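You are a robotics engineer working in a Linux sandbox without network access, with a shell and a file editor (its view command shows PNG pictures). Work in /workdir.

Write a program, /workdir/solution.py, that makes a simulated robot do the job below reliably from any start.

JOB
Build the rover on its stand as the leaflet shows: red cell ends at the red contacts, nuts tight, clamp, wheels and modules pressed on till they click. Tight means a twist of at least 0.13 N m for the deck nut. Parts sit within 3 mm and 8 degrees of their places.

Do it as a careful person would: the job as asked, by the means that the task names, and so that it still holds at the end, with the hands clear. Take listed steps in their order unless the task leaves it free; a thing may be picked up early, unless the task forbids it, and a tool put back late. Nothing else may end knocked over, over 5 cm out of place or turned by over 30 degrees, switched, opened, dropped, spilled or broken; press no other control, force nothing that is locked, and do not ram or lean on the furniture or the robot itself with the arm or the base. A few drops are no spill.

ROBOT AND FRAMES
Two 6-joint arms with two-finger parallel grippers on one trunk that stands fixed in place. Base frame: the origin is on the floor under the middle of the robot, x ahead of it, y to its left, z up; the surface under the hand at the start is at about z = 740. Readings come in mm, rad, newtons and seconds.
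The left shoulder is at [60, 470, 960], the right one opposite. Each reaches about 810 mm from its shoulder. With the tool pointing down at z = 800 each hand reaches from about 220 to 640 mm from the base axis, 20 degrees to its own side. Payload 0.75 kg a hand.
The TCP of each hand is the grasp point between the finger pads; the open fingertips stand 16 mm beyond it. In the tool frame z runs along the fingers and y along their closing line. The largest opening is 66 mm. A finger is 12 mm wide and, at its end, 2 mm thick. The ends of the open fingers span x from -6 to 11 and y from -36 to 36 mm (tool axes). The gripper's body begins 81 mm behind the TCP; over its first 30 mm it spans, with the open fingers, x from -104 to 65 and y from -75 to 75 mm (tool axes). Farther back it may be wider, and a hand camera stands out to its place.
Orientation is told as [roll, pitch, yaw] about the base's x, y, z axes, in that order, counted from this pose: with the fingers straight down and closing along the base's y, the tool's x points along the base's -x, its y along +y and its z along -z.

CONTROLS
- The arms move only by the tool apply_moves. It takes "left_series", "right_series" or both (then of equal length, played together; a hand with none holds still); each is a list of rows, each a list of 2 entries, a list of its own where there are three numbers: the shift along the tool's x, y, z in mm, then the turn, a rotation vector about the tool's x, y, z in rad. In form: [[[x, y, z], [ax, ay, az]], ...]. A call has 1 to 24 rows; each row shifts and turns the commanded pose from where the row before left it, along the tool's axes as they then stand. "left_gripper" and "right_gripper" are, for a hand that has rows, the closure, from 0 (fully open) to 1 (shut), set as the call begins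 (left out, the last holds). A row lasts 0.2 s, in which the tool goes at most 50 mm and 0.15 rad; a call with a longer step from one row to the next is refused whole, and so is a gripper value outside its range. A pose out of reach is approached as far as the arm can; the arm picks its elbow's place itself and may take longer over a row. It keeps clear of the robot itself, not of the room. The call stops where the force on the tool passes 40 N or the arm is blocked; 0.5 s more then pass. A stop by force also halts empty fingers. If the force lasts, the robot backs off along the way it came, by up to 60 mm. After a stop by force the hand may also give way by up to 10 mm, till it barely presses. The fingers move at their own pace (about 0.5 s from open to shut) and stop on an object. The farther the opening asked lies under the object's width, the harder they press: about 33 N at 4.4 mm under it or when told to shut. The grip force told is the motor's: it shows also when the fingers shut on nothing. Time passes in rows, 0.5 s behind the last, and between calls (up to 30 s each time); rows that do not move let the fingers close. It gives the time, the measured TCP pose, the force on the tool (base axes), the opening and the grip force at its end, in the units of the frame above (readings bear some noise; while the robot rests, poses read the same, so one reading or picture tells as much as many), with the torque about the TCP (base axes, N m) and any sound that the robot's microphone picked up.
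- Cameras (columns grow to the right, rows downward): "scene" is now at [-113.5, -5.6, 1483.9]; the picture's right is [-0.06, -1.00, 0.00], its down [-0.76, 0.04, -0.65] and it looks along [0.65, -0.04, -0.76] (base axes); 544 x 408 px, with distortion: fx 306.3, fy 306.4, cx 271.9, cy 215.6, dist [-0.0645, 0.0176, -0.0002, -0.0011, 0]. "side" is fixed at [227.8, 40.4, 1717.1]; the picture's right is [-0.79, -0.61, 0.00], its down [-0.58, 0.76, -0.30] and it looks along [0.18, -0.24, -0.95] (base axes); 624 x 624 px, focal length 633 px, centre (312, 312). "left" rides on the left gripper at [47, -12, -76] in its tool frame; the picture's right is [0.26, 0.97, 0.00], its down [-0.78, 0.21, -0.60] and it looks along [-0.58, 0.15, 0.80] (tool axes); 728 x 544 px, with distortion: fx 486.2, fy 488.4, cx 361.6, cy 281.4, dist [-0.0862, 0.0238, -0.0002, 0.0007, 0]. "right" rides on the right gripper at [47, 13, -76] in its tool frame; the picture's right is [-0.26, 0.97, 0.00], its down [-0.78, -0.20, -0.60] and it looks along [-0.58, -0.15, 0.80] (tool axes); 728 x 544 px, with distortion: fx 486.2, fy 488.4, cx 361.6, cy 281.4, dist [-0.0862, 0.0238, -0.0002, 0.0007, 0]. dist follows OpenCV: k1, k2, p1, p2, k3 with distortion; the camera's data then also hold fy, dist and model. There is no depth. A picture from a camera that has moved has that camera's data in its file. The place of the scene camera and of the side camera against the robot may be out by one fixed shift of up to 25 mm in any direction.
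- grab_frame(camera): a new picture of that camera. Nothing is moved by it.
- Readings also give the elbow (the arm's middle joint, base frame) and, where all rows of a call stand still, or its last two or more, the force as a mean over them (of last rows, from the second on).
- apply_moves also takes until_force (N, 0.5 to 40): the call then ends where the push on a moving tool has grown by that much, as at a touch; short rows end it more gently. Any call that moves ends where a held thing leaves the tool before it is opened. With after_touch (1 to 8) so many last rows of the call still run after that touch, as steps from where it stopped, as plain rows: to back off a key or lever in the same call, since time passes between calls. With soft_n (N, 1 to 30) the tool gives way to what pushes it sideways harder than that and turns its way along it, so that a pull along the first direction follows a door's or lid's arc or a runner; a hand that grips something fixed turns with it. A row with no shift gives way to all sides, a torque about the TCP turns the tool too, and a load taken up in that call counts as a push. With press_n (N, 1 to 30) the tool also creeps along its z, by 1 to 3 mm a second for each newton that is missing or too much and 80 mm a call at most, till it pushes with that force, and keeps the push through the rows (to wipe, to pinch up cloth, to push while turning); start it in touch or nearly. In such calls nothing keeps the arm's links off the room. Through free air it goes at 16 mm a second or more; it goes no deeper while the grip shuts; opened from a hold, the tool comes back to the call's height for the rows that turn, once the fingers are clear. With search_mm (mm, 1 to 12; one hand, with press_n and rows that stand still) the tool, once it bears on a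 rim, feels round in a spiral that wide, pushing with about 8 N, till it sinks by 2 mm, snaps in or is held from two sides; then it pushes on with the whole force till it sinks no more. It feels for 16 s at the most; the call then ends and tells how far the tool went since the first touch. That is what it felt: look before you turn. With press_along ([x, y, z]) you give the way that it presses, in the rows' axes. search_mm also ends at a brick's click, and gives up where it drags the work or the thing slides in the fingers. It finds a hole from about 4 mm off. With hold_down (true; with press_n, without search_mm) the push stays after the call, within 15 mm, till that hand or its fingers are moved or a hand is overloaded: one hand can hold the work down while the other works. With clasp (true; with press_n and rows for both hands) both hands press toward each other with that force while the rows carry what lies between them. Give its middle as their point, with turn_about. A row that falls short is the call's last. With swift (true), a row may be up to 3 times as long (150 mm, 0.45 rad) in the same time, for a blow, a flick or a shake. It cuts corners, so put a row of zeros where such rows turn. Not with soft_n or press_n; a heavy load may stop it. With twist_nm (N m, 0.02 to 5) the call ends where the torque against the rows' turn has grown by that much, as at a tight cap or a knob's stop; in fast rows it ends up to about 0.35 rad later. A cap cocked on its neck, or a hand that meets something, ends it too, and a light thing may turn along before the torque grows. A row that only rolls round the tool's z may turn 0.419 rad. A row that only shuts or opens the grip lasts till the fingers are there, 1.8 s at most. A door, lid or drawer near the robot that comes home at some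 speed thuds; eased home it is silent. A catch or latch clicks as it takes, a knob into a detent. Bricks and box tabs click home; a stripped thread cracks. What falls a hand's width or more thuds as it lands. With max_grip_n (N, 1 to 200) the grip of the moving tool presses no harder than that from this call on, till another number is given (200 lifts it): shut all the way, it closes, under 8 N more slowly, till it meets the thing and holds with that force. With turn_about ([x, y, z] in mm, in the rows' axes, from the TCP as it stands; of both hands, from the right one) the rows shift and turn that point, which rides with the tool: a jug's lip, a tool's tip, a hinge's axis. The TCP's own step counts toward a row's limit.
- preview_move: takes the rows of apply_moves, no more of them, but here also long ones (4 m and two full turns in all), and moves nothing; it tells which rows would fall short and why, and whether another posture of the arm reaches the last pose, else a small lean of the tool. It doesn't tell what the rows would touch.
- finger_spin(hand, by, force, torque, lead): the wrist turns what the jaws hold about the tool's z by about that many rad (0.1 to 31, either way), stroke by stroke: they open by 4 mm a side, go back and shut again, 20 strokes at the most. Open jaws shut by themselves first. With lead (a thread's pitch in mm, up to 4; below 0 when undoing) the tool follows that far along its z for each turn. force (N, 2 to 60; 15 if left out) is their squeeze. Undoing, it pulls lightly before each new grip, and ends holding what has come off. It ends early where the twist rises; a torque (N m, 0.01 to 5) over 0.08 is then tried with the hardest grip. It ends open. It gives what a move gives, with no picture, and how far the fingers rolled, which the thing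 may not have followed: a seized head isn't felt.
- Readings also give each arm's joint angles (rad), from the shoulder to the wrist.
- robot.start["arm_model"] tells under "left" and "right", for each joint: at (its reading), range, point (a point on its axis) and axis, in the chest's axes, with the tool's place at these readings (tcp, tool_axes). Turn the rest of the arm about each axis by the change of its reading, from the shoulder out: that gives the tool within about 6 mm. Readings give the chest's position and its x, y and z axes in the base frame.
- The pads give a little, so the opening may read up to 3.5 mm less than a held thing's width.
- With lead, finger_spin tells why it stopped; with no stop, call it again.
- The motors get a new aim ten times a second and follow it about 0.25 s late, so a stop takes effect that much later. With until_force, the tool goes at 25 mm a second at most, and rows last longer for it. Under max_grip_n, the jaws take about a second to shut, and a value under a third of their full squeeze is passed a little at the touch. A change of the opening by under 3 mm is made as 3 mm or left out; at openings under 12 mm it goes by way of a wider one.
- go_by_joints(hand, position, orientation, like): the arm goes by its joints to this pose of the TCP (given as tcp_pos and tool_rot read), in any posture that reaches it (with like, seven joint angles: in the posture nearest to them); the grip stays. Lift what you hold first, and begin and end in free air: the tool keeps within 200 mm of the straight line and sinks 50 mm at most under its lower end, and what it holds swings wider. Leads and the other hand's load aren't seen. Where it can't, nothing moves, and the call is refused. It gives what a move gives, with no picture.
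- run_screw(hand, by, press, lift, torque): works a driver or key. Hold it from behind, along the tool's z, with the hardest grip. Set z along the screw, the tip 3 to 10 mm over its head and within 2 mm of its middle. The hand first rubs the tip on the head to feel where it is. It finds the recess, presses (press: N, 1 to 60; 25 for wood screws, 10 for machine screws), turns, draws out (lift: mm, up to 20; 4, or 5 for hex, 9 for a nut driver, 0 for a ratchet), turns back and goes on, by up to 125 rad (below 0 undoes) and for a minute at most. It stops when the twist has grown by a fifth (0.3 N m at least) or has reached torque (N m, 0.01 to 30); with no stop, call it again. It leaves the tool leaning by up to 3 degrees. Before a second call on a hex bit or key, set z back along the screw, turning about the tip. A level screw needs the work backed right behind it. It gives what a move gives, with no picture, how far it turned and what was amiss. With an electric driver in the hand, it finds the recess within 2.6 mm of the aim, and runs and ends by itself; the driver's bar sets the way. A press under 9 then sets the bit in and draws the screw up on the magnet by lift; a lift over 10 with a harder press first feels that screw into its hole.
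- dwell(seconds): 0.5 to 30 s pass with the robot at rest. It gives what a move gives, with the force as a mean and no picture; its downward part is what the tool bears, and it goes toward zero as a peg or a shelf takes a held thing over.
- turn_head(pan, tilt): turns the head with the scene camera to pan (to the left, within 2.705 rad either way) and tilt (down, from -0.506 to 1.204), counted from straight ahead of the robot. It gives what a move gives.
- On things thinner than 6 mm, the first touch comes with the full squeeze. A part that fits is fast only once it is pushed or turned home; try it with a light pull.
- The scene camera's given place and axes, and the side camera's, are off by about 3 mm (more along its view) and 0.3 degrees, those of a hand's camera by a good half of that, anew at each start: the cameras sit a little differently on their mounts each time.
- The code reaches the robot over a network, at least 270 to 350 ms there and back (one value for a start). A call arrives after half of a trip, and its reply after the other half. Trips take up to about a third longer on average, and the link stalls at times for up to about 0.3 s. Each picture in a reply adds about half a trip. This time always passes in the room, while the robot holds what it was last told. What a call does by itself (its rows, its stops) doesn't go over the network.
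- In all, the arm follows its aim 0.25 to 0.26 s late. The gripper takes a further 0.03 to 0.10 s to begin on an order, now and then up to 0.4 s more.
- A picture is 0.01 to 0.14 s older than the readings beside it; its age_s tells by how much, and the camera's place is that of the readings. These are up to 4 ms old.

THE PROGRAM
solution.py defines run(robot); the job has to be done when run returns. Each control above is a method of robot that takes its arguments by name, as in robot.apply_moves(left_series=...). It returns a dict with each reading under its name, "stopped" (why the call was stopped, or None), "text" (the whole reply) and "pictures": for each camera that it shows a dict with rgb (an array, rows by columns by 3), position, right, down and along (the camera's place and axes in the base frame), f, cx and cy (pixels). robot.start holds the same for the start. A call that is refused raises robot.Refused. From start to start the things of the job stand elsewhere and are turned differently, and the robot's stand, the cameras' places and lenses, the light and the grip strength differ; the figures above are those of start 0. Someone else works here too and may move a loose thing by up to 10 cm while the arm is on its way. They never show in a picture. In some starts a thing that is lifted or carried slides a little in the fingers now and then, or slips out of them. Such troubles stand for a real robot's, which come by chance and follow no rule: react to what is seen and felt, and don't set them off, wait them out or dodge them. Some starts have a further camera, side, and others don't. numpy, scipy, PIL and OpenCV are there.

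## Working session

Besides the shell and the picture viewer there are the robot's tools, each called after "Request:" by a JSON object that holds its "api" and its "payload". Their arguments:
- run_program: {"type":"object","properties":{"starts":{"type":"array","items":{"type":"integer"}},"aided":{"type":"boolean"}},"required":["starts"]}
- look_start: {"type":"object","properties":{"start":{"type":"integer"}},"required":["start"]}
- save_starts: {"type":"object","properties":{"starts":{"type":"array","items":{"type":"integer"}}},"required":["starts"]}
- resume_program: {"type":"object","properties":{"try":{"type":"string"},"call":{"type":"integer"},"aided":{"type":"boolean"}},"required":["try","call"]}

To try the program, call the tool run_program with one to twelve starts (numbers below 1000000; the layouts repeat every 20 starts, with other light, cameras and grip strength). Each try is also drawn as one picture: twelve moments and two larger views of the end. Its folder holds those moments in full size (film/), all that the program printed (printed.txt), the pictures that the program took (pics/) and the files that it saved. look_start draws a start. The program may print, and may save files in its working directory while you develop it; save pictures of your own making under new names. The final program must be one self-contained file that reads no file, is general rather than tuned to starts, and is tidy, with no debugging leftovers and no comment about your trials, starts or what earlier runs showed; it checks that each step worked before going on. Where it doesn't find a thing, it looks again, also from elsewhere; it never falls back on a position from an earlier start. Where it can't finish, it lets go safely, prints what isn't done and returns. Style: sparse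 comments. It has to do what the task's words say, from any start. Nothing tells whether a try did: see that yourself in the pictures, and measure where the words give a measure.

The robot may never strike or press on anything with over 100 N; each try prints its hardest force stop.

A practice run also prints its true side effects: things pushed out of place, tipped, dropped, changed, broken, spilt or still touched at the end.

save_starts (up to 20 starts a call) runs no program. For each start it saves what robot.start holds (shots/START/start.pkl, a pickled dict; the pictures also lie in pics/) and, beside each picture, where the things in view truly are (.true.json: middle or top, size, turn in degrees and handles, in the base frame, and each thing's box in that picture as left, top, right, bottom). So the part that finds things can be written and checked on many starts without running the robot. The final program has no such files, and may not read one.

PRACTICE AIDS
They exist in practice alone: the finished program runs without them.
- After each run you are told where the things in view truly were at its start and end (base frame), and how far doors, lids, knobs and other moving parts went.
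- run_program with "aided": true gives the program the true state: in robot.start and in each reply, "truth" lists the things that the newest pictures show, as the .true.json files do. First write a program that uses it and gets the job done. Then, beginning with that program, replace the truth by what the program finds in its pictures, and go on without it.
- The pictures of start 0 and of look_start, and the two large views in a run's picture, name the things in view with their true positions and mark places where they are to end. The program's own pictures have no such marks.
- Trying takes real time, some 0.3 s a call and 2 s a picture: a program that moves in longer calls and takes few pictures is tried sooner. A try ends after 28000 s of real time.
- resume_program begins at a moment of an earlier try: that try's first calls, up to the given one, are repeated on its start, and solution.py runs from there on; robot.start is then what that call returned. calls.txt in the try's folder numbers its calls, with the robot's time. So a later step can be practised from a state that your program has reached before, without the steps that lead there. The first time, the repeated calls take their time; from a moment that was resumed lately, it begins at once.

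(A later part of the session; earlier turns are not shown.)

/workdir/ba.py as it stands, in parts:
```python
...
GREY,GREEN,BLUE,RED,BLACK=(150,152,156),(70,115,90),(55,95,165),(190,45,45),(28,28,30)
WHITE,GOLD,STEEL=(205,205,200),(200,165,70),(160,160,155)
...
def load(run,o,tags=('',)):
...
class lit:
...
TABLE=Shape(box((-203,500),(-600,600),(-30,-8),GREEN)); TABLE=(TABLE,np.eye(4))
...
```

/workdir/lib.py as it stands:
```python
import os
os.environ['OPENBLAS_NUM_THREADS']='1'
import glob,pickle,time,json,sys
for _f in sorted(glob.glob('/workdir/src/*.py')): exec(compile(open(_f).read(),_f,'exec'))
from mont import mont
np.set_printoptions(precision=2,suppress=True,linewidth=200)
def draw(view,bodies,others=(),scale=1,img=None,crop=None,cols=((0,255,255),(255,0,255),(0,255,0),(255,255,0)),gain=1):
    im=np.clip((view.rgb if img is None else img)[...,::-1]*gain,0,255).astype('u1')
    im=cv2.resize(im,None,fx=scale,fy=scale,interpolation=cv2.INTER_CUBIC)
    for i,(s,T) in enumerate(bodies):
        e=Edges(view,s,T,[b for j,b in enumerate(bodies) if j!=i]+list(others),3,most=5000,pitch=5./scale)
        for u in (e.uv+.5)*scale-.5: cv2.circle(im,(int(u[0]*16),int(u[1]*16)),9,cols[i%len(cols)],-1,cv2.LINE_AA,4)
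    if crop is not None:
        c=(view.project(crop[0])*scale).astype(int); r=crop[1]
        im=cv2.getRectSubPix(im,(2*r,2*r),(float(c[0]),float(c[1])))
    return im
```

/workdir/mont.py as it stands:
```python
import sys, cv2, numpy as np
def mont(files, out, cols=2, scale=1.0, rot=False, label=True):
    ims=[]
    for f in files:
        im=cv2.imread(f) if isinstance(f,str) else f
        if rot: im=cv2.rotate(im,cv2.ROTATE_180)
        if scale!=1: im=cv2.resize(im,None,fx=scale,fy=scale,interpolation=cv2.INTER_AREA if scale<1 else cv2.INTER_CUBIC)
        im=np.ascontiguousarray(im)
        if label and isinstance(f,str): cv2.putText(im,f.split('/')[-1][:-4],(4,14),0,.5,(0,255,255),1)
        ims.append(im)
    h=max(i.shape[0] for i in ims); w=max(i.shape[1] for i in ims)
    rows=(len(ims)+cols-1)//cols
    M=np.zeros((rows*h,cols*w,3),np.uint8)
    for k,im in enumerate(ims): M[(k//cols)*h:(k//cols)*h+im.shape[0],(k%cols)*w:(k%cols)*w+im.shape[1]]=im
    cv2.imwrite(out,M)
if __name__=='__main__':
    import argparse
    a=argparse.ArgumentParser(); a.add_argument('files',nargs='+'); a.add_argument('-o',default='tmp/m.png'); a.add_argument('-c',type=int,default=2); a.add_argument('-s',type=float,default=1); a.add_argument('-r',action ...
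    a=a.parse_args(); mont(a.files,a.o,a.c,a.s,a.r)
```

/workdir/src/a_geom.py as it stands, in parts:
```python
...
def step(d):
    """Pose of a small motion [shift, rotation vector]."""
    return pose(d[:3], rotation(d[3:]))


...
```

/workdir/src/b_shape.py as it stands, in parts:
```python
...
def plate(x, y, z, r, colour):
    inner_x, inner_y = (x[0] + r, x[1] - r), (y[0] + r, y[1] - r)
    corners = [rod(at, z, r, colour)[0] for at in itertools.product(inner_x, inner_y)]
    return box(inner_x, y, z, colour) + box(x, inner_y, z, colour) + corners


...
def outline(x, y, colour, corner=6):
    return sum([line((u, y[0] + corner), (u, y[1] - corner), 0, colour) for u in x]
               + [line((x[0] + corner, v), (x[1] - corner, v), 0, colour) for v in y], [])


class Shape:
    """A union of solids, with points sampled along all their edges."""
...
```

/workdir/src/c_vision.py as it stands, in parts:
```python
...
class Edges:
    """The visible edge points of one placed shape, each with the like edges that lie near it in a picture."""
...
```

View /workdir/tmp/m.png

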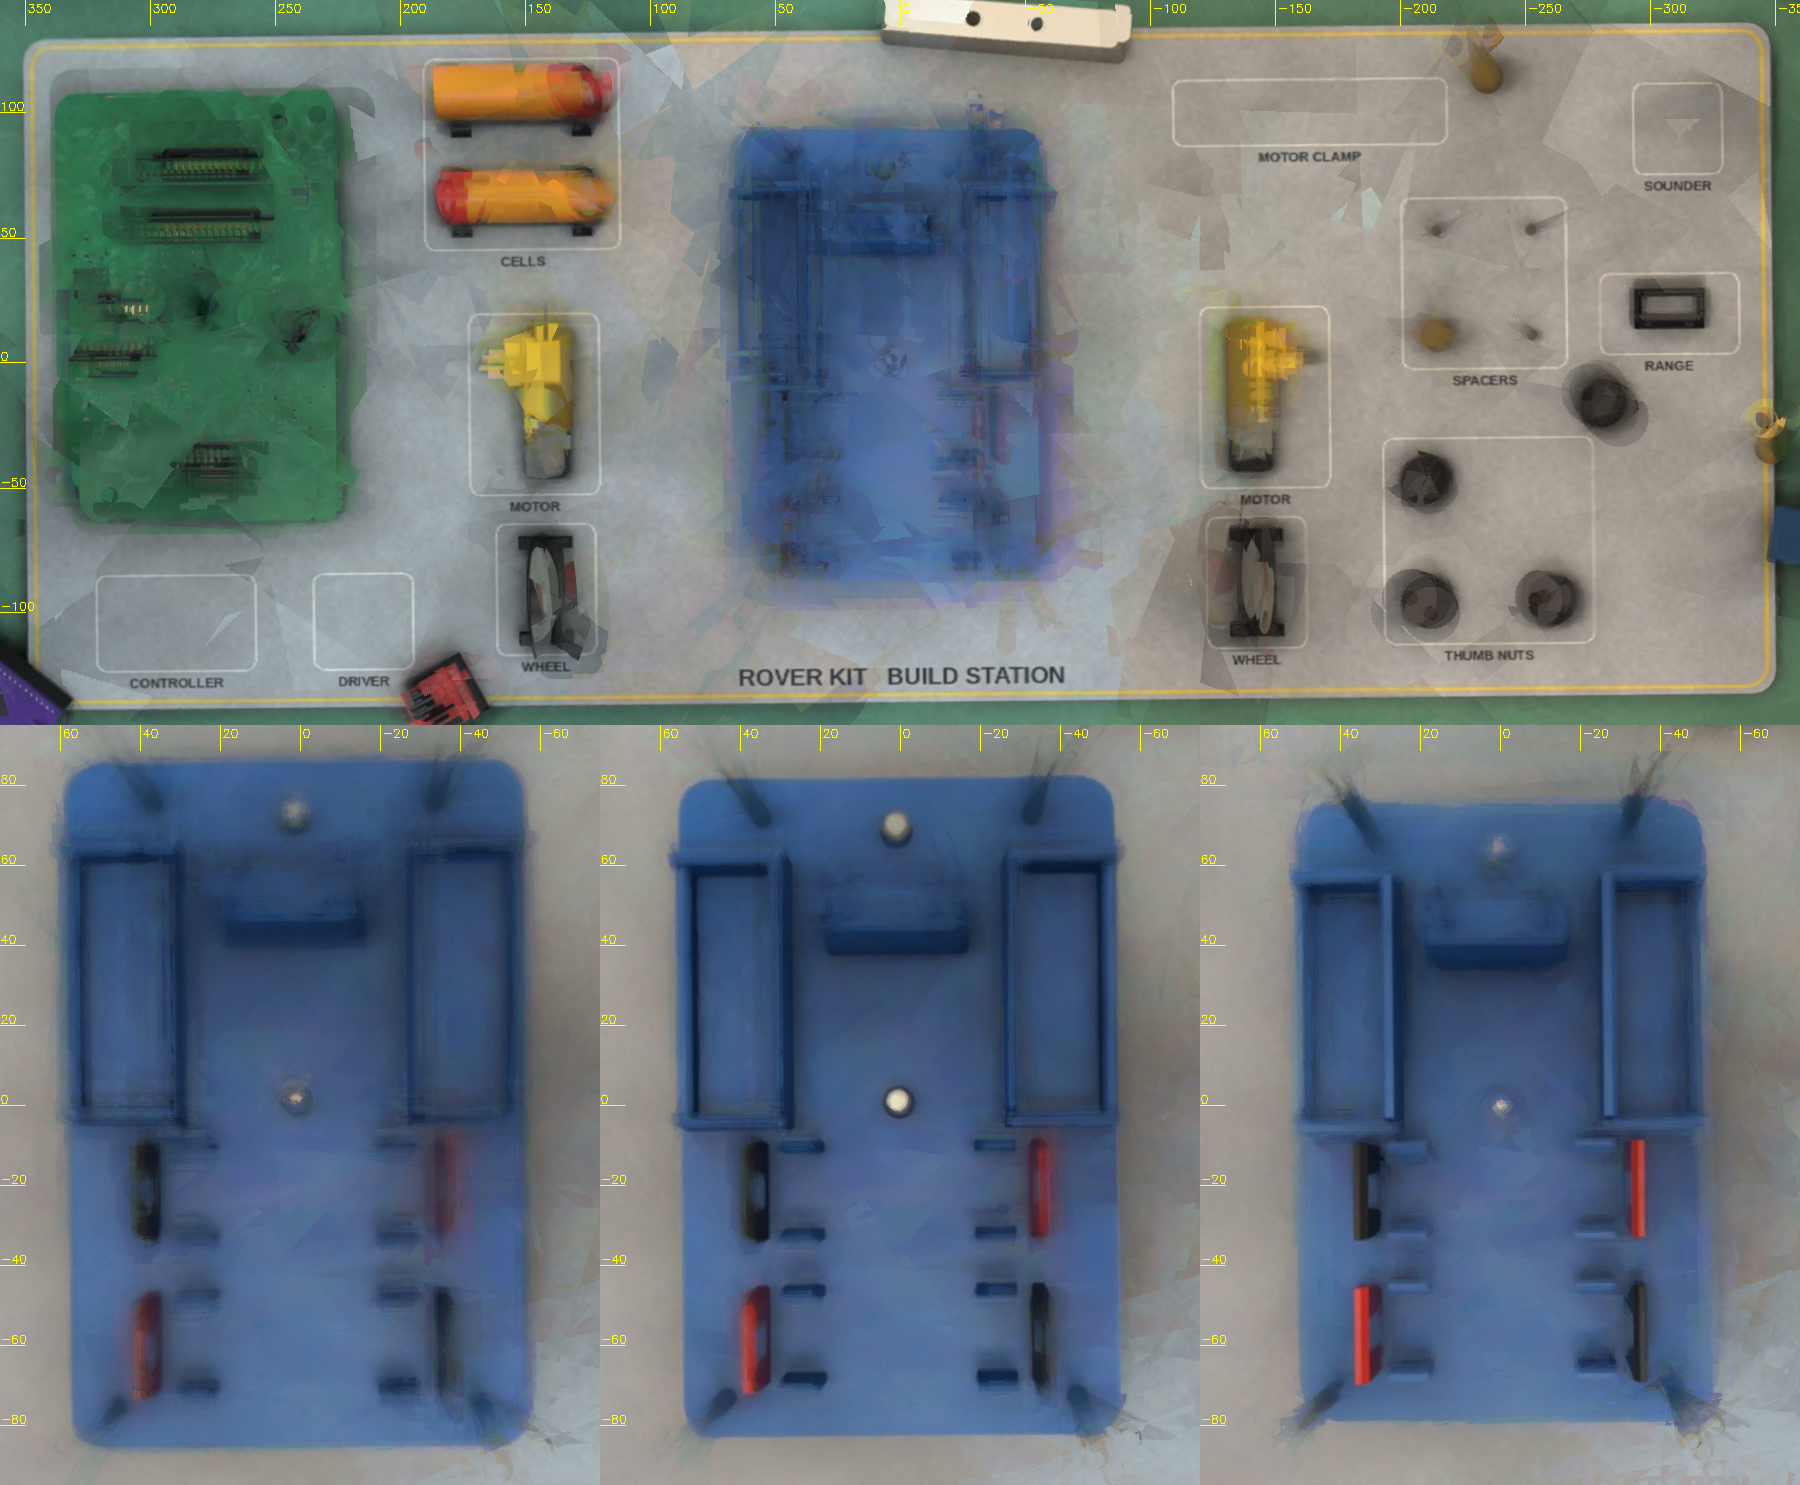

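```bash
cd /workdir; cat >> ba.py <<'EOF'

class P(dict):
    __getattr__=dict.__getitem__
def arrays(solids): return [np.array(c) for c in list(zip(*solids))[1:4]]
def sens(fn,p,names):
    c0,a0,h0=arrays(fn(P(p))); out=[]
    for n in names:
        q=P(p); q[n]+=1e-3; c,a,h=arrays(fn(q)); out.append(((c-c0)*1e3,(a*h[:,None]-a0*h0[:,None])*1e3))
    return np.array([o[0] for o in out]),np.array([o[1] for o in out])
def adjust(fn,p,V,inst=None,fixed=(),sched=((8,3),(6,2),(5,1.5),(4,1),(4,.8)),others=lambda v:[TABLE],cams=True,poses=True,pcov=None,damp=1.,verbose=True):
    """inst: {key:(T,[views])}; None -> the body is at identity in all views"""
    inst=inst or {0:[np.eye(4),V]}
    if cams: poses=False
    names=[n for n in p if n not in fixed]; m=len(names)
    for reach,width in sched:
        S=Shape(fn(P(p))); dc,dA=sens(fn,p,names) if m else (np.zeros((0,len(S.kind),3)),np.zeros((0,len(S.kind),3,3)))
        groups=[(k,[v]) for k in inst for v in inst[k][1]] if cams else [(k,inst[k][1]) for k in inst]
        data=[]
        for k,vs in groups:
            Js,Ks,O,M=[],[],[],[]
            for v in vs:
                with lit(v): e=Edges(v,S,inst[k][0],others(v),reach,most=2500,pitch=3)
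                u=np.einsum('nji,nj->ni',S.axes[e.owner],e.points-S.centre[e.owner])/np.maximum(S.half[e.owner],1e-6)
                dP=dc[:,e.owner]+np.einsum('mnij,nj->mni',dA[:,e.owner],u)
                Js.append(e.J); Ks.append(np.einsum('mni,ni->nm',dP,e.J[:,:3])); O.append(e.offset); M.append(e.merit)
            data.append([np.vstack(x) for x in (Js,Ks,O,M)]+[np.zeros(6)])
        dp=np.zeros(m); pc=np.diag([1,1,1,3e3,3e3,3e3]) if pcov is None else np.linalg.inv(pcov)
        if not(cams or poses): pc=np.eye(6)*1e15
        for it in range(5):
            H=np.eye(m)*damp*20; g=np.zeros(m); keep=[]; tot=[];res=[]
            for J,K,O,M,d in data:
                miss=O-(J@d+K@dp)[:,None]; like=M/(1+(miss/width)**2/2)**2; b=like.argmax(1)[:,None]
                w=np.take_along_axis(like,b,1)[:,0]; y=np.take_along_axis(O,b,1)[:,0]; tot.append(w); res.append(np.take_along_axis(miss,b,1)[w>.3,0])
                A=np.linalg.inv(J.T@(J*w[:,None])+pc); B=K.T@(J*w[:,None]); a=J.T@(w*y)
                H+=K.T@(K*w[:,None])-B@A@B.T; g+=K.T@(w*y)-B@A@a; keep.append((A,B,a))
            dp=np.linalg.solve(H,g) if m else dp
            for D,(A,B,a) in zip(data,keep): D[4]=A@(a-B.T@dp)
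        for n,x in zip(names,dp): p[n]+=x
        for (k,vs),D,w in zip(groups,data,tot):
            if cams: vs[0].T=inst[k][0]@inv(step(D[4]))@inv(inst[k][0])@vs[0].T; vs[0].share=w.mean()
            else: inst[k][0]=inst[k][0]@step(D[4])
        if verbose: print('share %.3f rms %.2f'%(np.concatenate(tot).mean(),np.concatenate(res).std()),end='; ')
    if verbose:
        sd=np.sqrt(np.diag(np.linalg.inv(H))) if m else []
        print('\n'+', '.join(f"{n}={p[n]:.2f}"+('?' if s>.06 else '') for n,s in zip(names,sd)))
    return p
def views(runs=('005_start3','005_start9'),src='sfm'):
    V=[]
    for run in runs:
        W=load(run,{'005_start3':(410,60,748),'005_start9':(410,-140,748),'005_start11':(410,10,748)}[run])
        for v,t in zip(W,pickle.load(open(f'tmp/{src}_{run}.pkl','rb'))[0]): v.T=t
        V+=W
    return V
def saveviews(V,dst='ba'):
    for run in set(v.run for v in V): pickle.dump(([v.T for v in V if v.run==run],),open(f'tmp/{dst}_{run}.pkl','wb'))
EOF
cat > models.py <<'EOF'
from ba import *
OUT=dict(clamp=(86,112.5,-219,-109),snd=(74,110,-329.5,-293.5),spc=(-3,65,-267,-201),rng=(2.5,34.5,-336,-280),nut=(-113,-31,-277.5,-193),
 mr=(-51,21.5,-172,-120),wr=(-115,-62,-162,-122),ml=(-51,21.5,120,172),wl=(-115,-62,122,162),cell=(47,122,112,190),ctl=(-121,-83,258,322),drv=(-121,-83,195,235))
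PM=dict(mx=132,mx0=-132,my=350,mr=9,gx=128.5,gx0=-128.5,gy=346.5,mz=-8)
for k,a in OUT.items():
    for i in range(4): PM[k+str(i)]=a[i]
def mat(p):
    s=plate((p.mx0,p.mx),(-p.my,p.my),(p.mz,0),p.mr,GREY)+outline((p.gx0,p.gx),(-p.gy,p.gy),GOLD)
    for k in OUT: s+=outline((p[k+'0'],p[k+'1']),(p[k+'2'],p[k+'3']),WHITE)
    return s
PC=dict(cx=83,cx0=-83,cy=55,cr=8,z=24,zb=20,p0=0,p1=70,pr=3,pz=28,hr=3.8,s1x=74,s1y=34.5,s0x=-74,s0y=45,sr=2.4,sr2=2.4,sz=70,szb=56,
 a0=-6,a1=-3,b0=59,b1=62,i0=27,i1=30,iz=38,o0=52,o1=55,oz=30,ez=32,k0=38,k1=52,ky=18,kz=46,qx=45,qy=12.5,qr=2.5,qz=52,
 c0=33.3,c1=36.3,cz=40,cw=12,c_a=-21,c_b=-57,l0=18,l1=28,li=9.7,lo=11.7,lz=33)
def chassis(p):
    z=p.z
    s=plate((p.cx0,p.cx),(-p.cy,p.cy),(p.zb,z),p.cr,BLUE)+plate((p.k0,p.k1),(-p.ky,p.ky),(z,p.kz),2,BLUE)
    for x in (p.p0,p.p1): s+=rod((x,0),(z,p.pz),p.pr,STEEL)+rod((x,0),(z,z+.05),p.hr,BLACK)
    for g in (-1,1):
        for at in ((p.s1x,g*p.s1y),(p.s0x,g*p.s0y)): s+=rod(at,(z,p.szb),p.sr,BLUE)+rod(at,(p.szb,p.sz),p.sr2,STEEL)
        s+=box((p.a0,p.a1),(g*p.i0,g*p.o1),(z,p.ez),BLUE)+box((p.b0,p.b1),(g*p.i0,g*p.o1),(z,p.ez),BLUE)
        s+=box((p.a1,p.b0),(g*p.i0,g*p.i1),(z,p.iz),BLUE)+box((p.a1,p.b0),(g*p.o0,g*p.o1),(z,p.oz),BLUE)
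        s+=rod((p.qx,g*p.qy),(p.kz,p.qz),p.qr,BLUE)
        for x,red in ((p.c_a,-1),(p.c_b,1)):
            s+=box((x-p.cw,x+p.cw),(g*p.c0,g*p.c1),(z,p.cz),RED if g==red else BLACK)
            for f in (-1,1): s+=box((x+f*p.li,x+f*p.lo),(g*p.l0,g*p.l1),(z,p.lz),BLUE)
    return s
station=lambda p:mat(p)+chassis(p)
EOF
cat > tmp/b1.py <<'EOF'
from models import *
V=views(); p=P({**PM,**PC})
S=Shape(mat(p))
for run in ('005_start3','005_start9'):
    W=[v for v in V if v.run==run]; U=W[:15]+W[32:48]
    with lit(*U): f=Fit(S,np.eye(4),np.diag([4,4,.01,1e-7,1e-7,1e-4])*2,U,[TABLE],most=300)
    print(f.T[:3,3],f.share)
    for v in W: v.T=inv(f.T)@v.T
saveviews(V,'al')
adjust(station,p,V[::2],fixed=['mz'],cams=False,poses=False,sched=((8,3),(6,2),(5,1.5)))
pickle.dump(dict(p),open('tmp/p.pkl','wb'))
S=Shape(station(p)); ims=[]
for i in (19,25,52,57):
    with lit(V[i]): ims.append(draw(V[i],[(S,np.eye(4))],[TABLE],1.6,crop=([0,0,25],470),gain=1.3)[130:-130])
mont(ims,'tmp/m.png',2)
EOF
./py tmp/b1.py
```

```text
[-0.18  0.2   0.23] 0.31744904708074545
[-3.66 -1.63  0.01] 0.20056870107839833
share 0.402 rms 1.12; share 0.369 rms 0.80; share 0.340 rms 0.63; 
mx=132.90, mx0=-131.69, my=349.86, mr=9.08?, gx=129.67, gx0=-128.69, gy=346.42, clamp0=86.15, clamp1=112.42, clamp2=-219.17?, clamp3=-109.50, snd0=73.88?, snd1=110.08?, snd2=-330.37?, snd3=-294.01?, spc0=-3.32, spc1=64.84, spc2=-266.96, spc3=-201.02, rng0=2.17, rng1=34.27, rng2=-336.33?, rng3=-280.50, nut0=-113.17, nut1=-30.99, nut2=-277.14, nut3=-192.99, mr0=-50.52, mr1=21.75, mr2=-171.57, mr3=-119.41, wr0=-114.46, wr1=-62.31, wr2=-161.82, wr3=-121.07, ml0=-51.76, ml1=20.59, ml2=120.23, ml3=172.27, wl0=-115.86, wl1=-63.44, wl2=121.99, wl3=161.70, cell0=46.19, cell1=122.56, cell2=111.67, cell3=189.78, ctl0=-121.63, ctl1=-83.33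, ctl2=258.14, ctl3=321.75?, drv0=-121.35, drv1=-83.00, drv2=195.20, drv3=234.89, cx=83.04, cx0=-83.02, cy=54.97, cr=8.39?, z=23.95, zb=19.76?, p0=1.13, p1=69.32, pr=2.49, pz=28.81?, hr=4.09, s1x=73.18, s1y=34.46, s0x=-73.01, s0y=44.14, sr=2.38, sr2=2.43, sz=68.55?, szb=53.28, a0=-5.33, a1=-2.51, b0=58.49, b1=61.74?, i0=26.41, i1=31.17, iz=37.46, o0=50.46, o1=53.73, oz=28.73, ez=32.26, k0=38.26, k1=53.73?, ky=17.57, kz=44.78, qx=44.22, qy=12.08, qr=1.99, qz=51.37?, c0=33.08, c1=36.23, cz=38.56, cw=11.96, c_a=-20.89, c_b=-56.96, l0=19.06, l1=29.05, li=9.65, lo=12.21, lz=33.88
```

View /workdir/tmp/m.png

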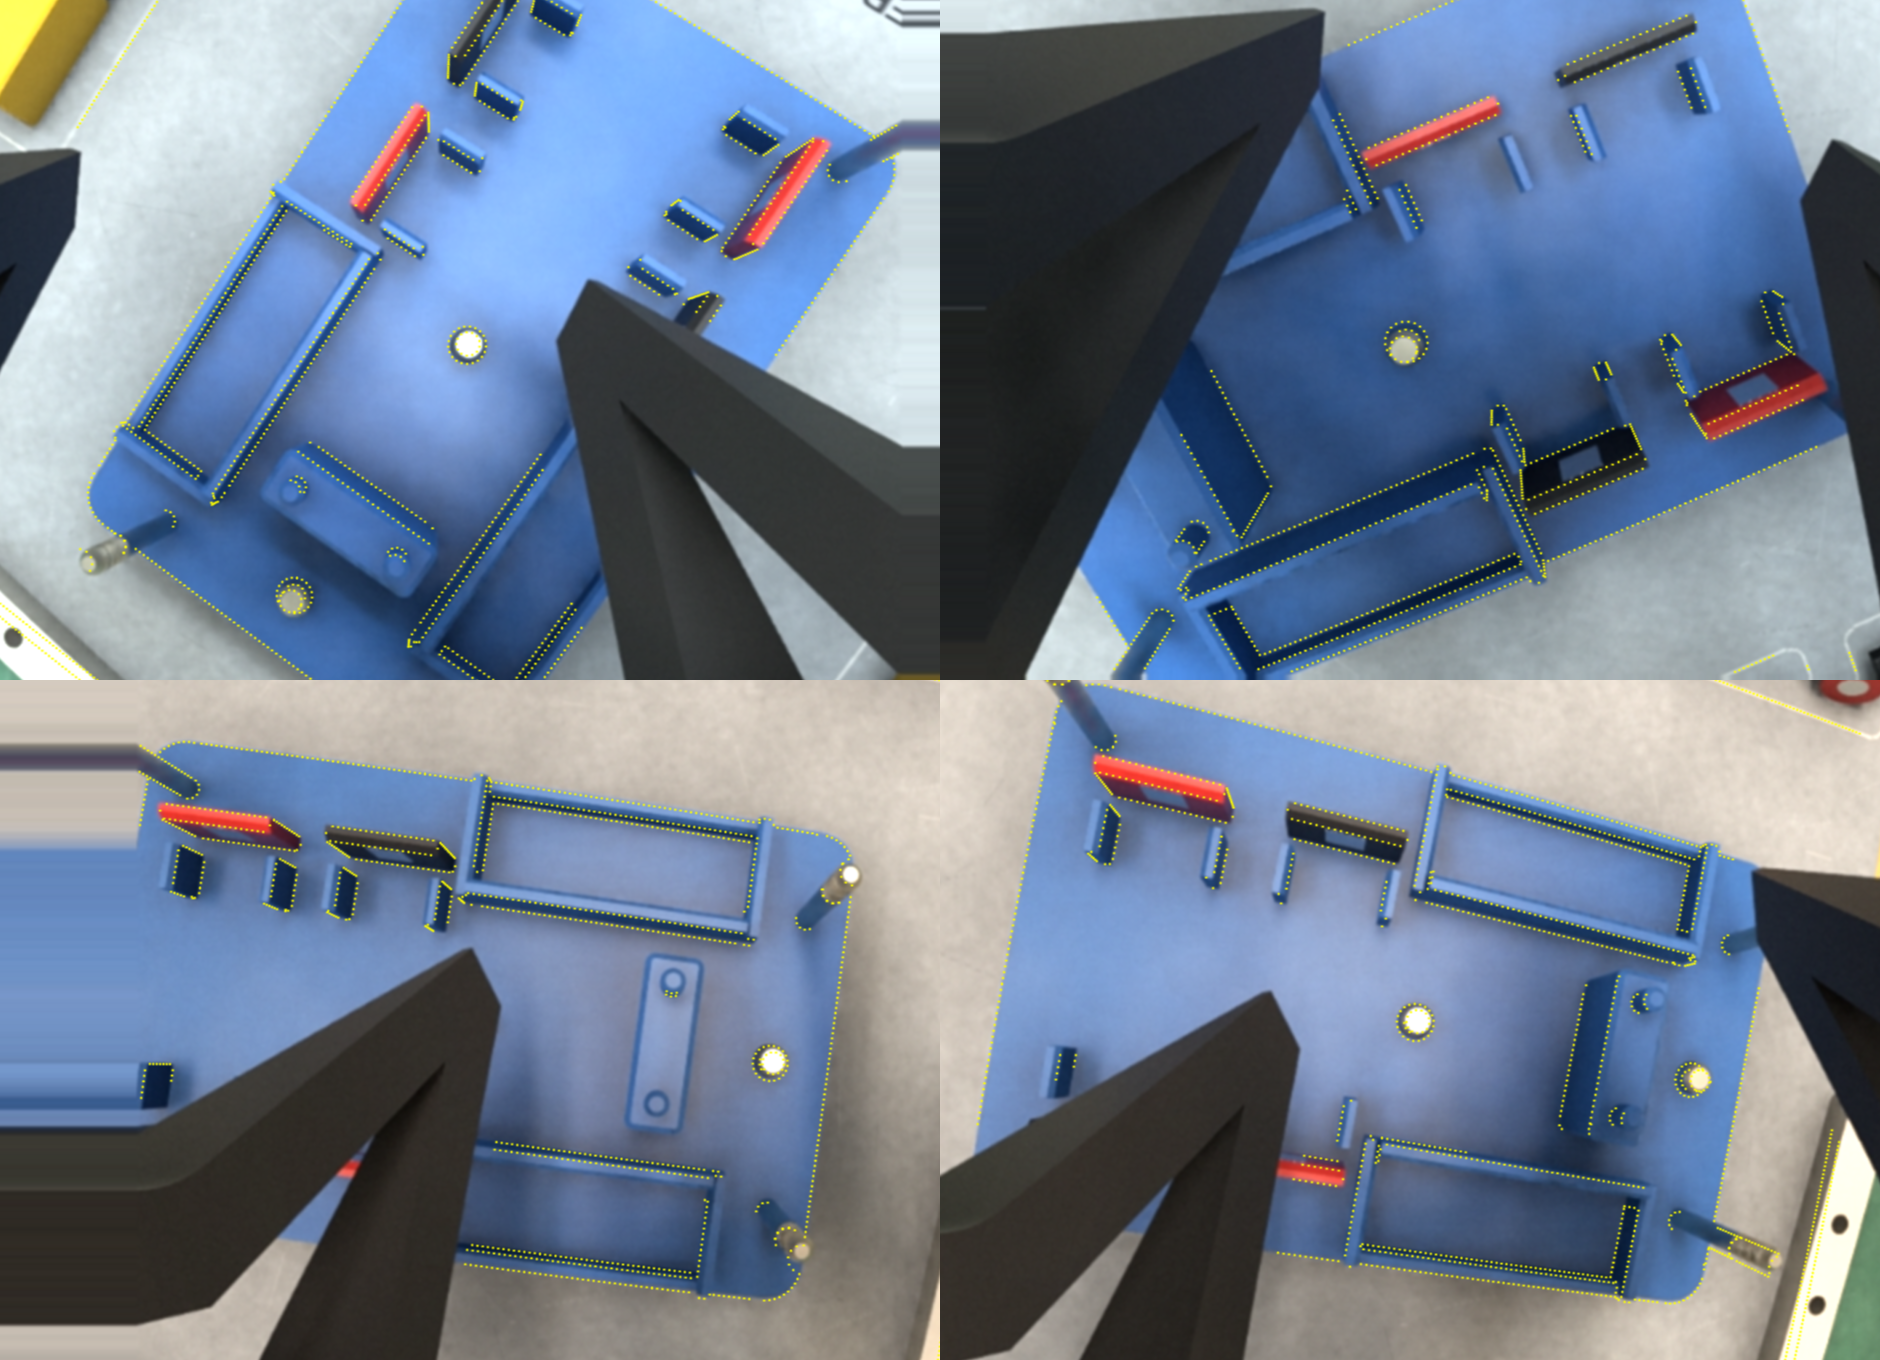

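```bash
cd /workdir && ls && wc -l src/*.py ba.py models.py lib.py exp/*.py
```

```text
ba.py
build.py
exp
lib.py
models.py
mont.py
pics
py
runs
shots
solution.py
src
start0
tmp
  121 src/a_geom.py
  140 src/b_shape.py
  178 src/c_vision.py
   94 ba.py
   27 models.py
   16 lib.py
   53 exp/base.py
   17 exp/e1.py
   12 exp/e2.py
   37 exp/e3.py
  695 total
```

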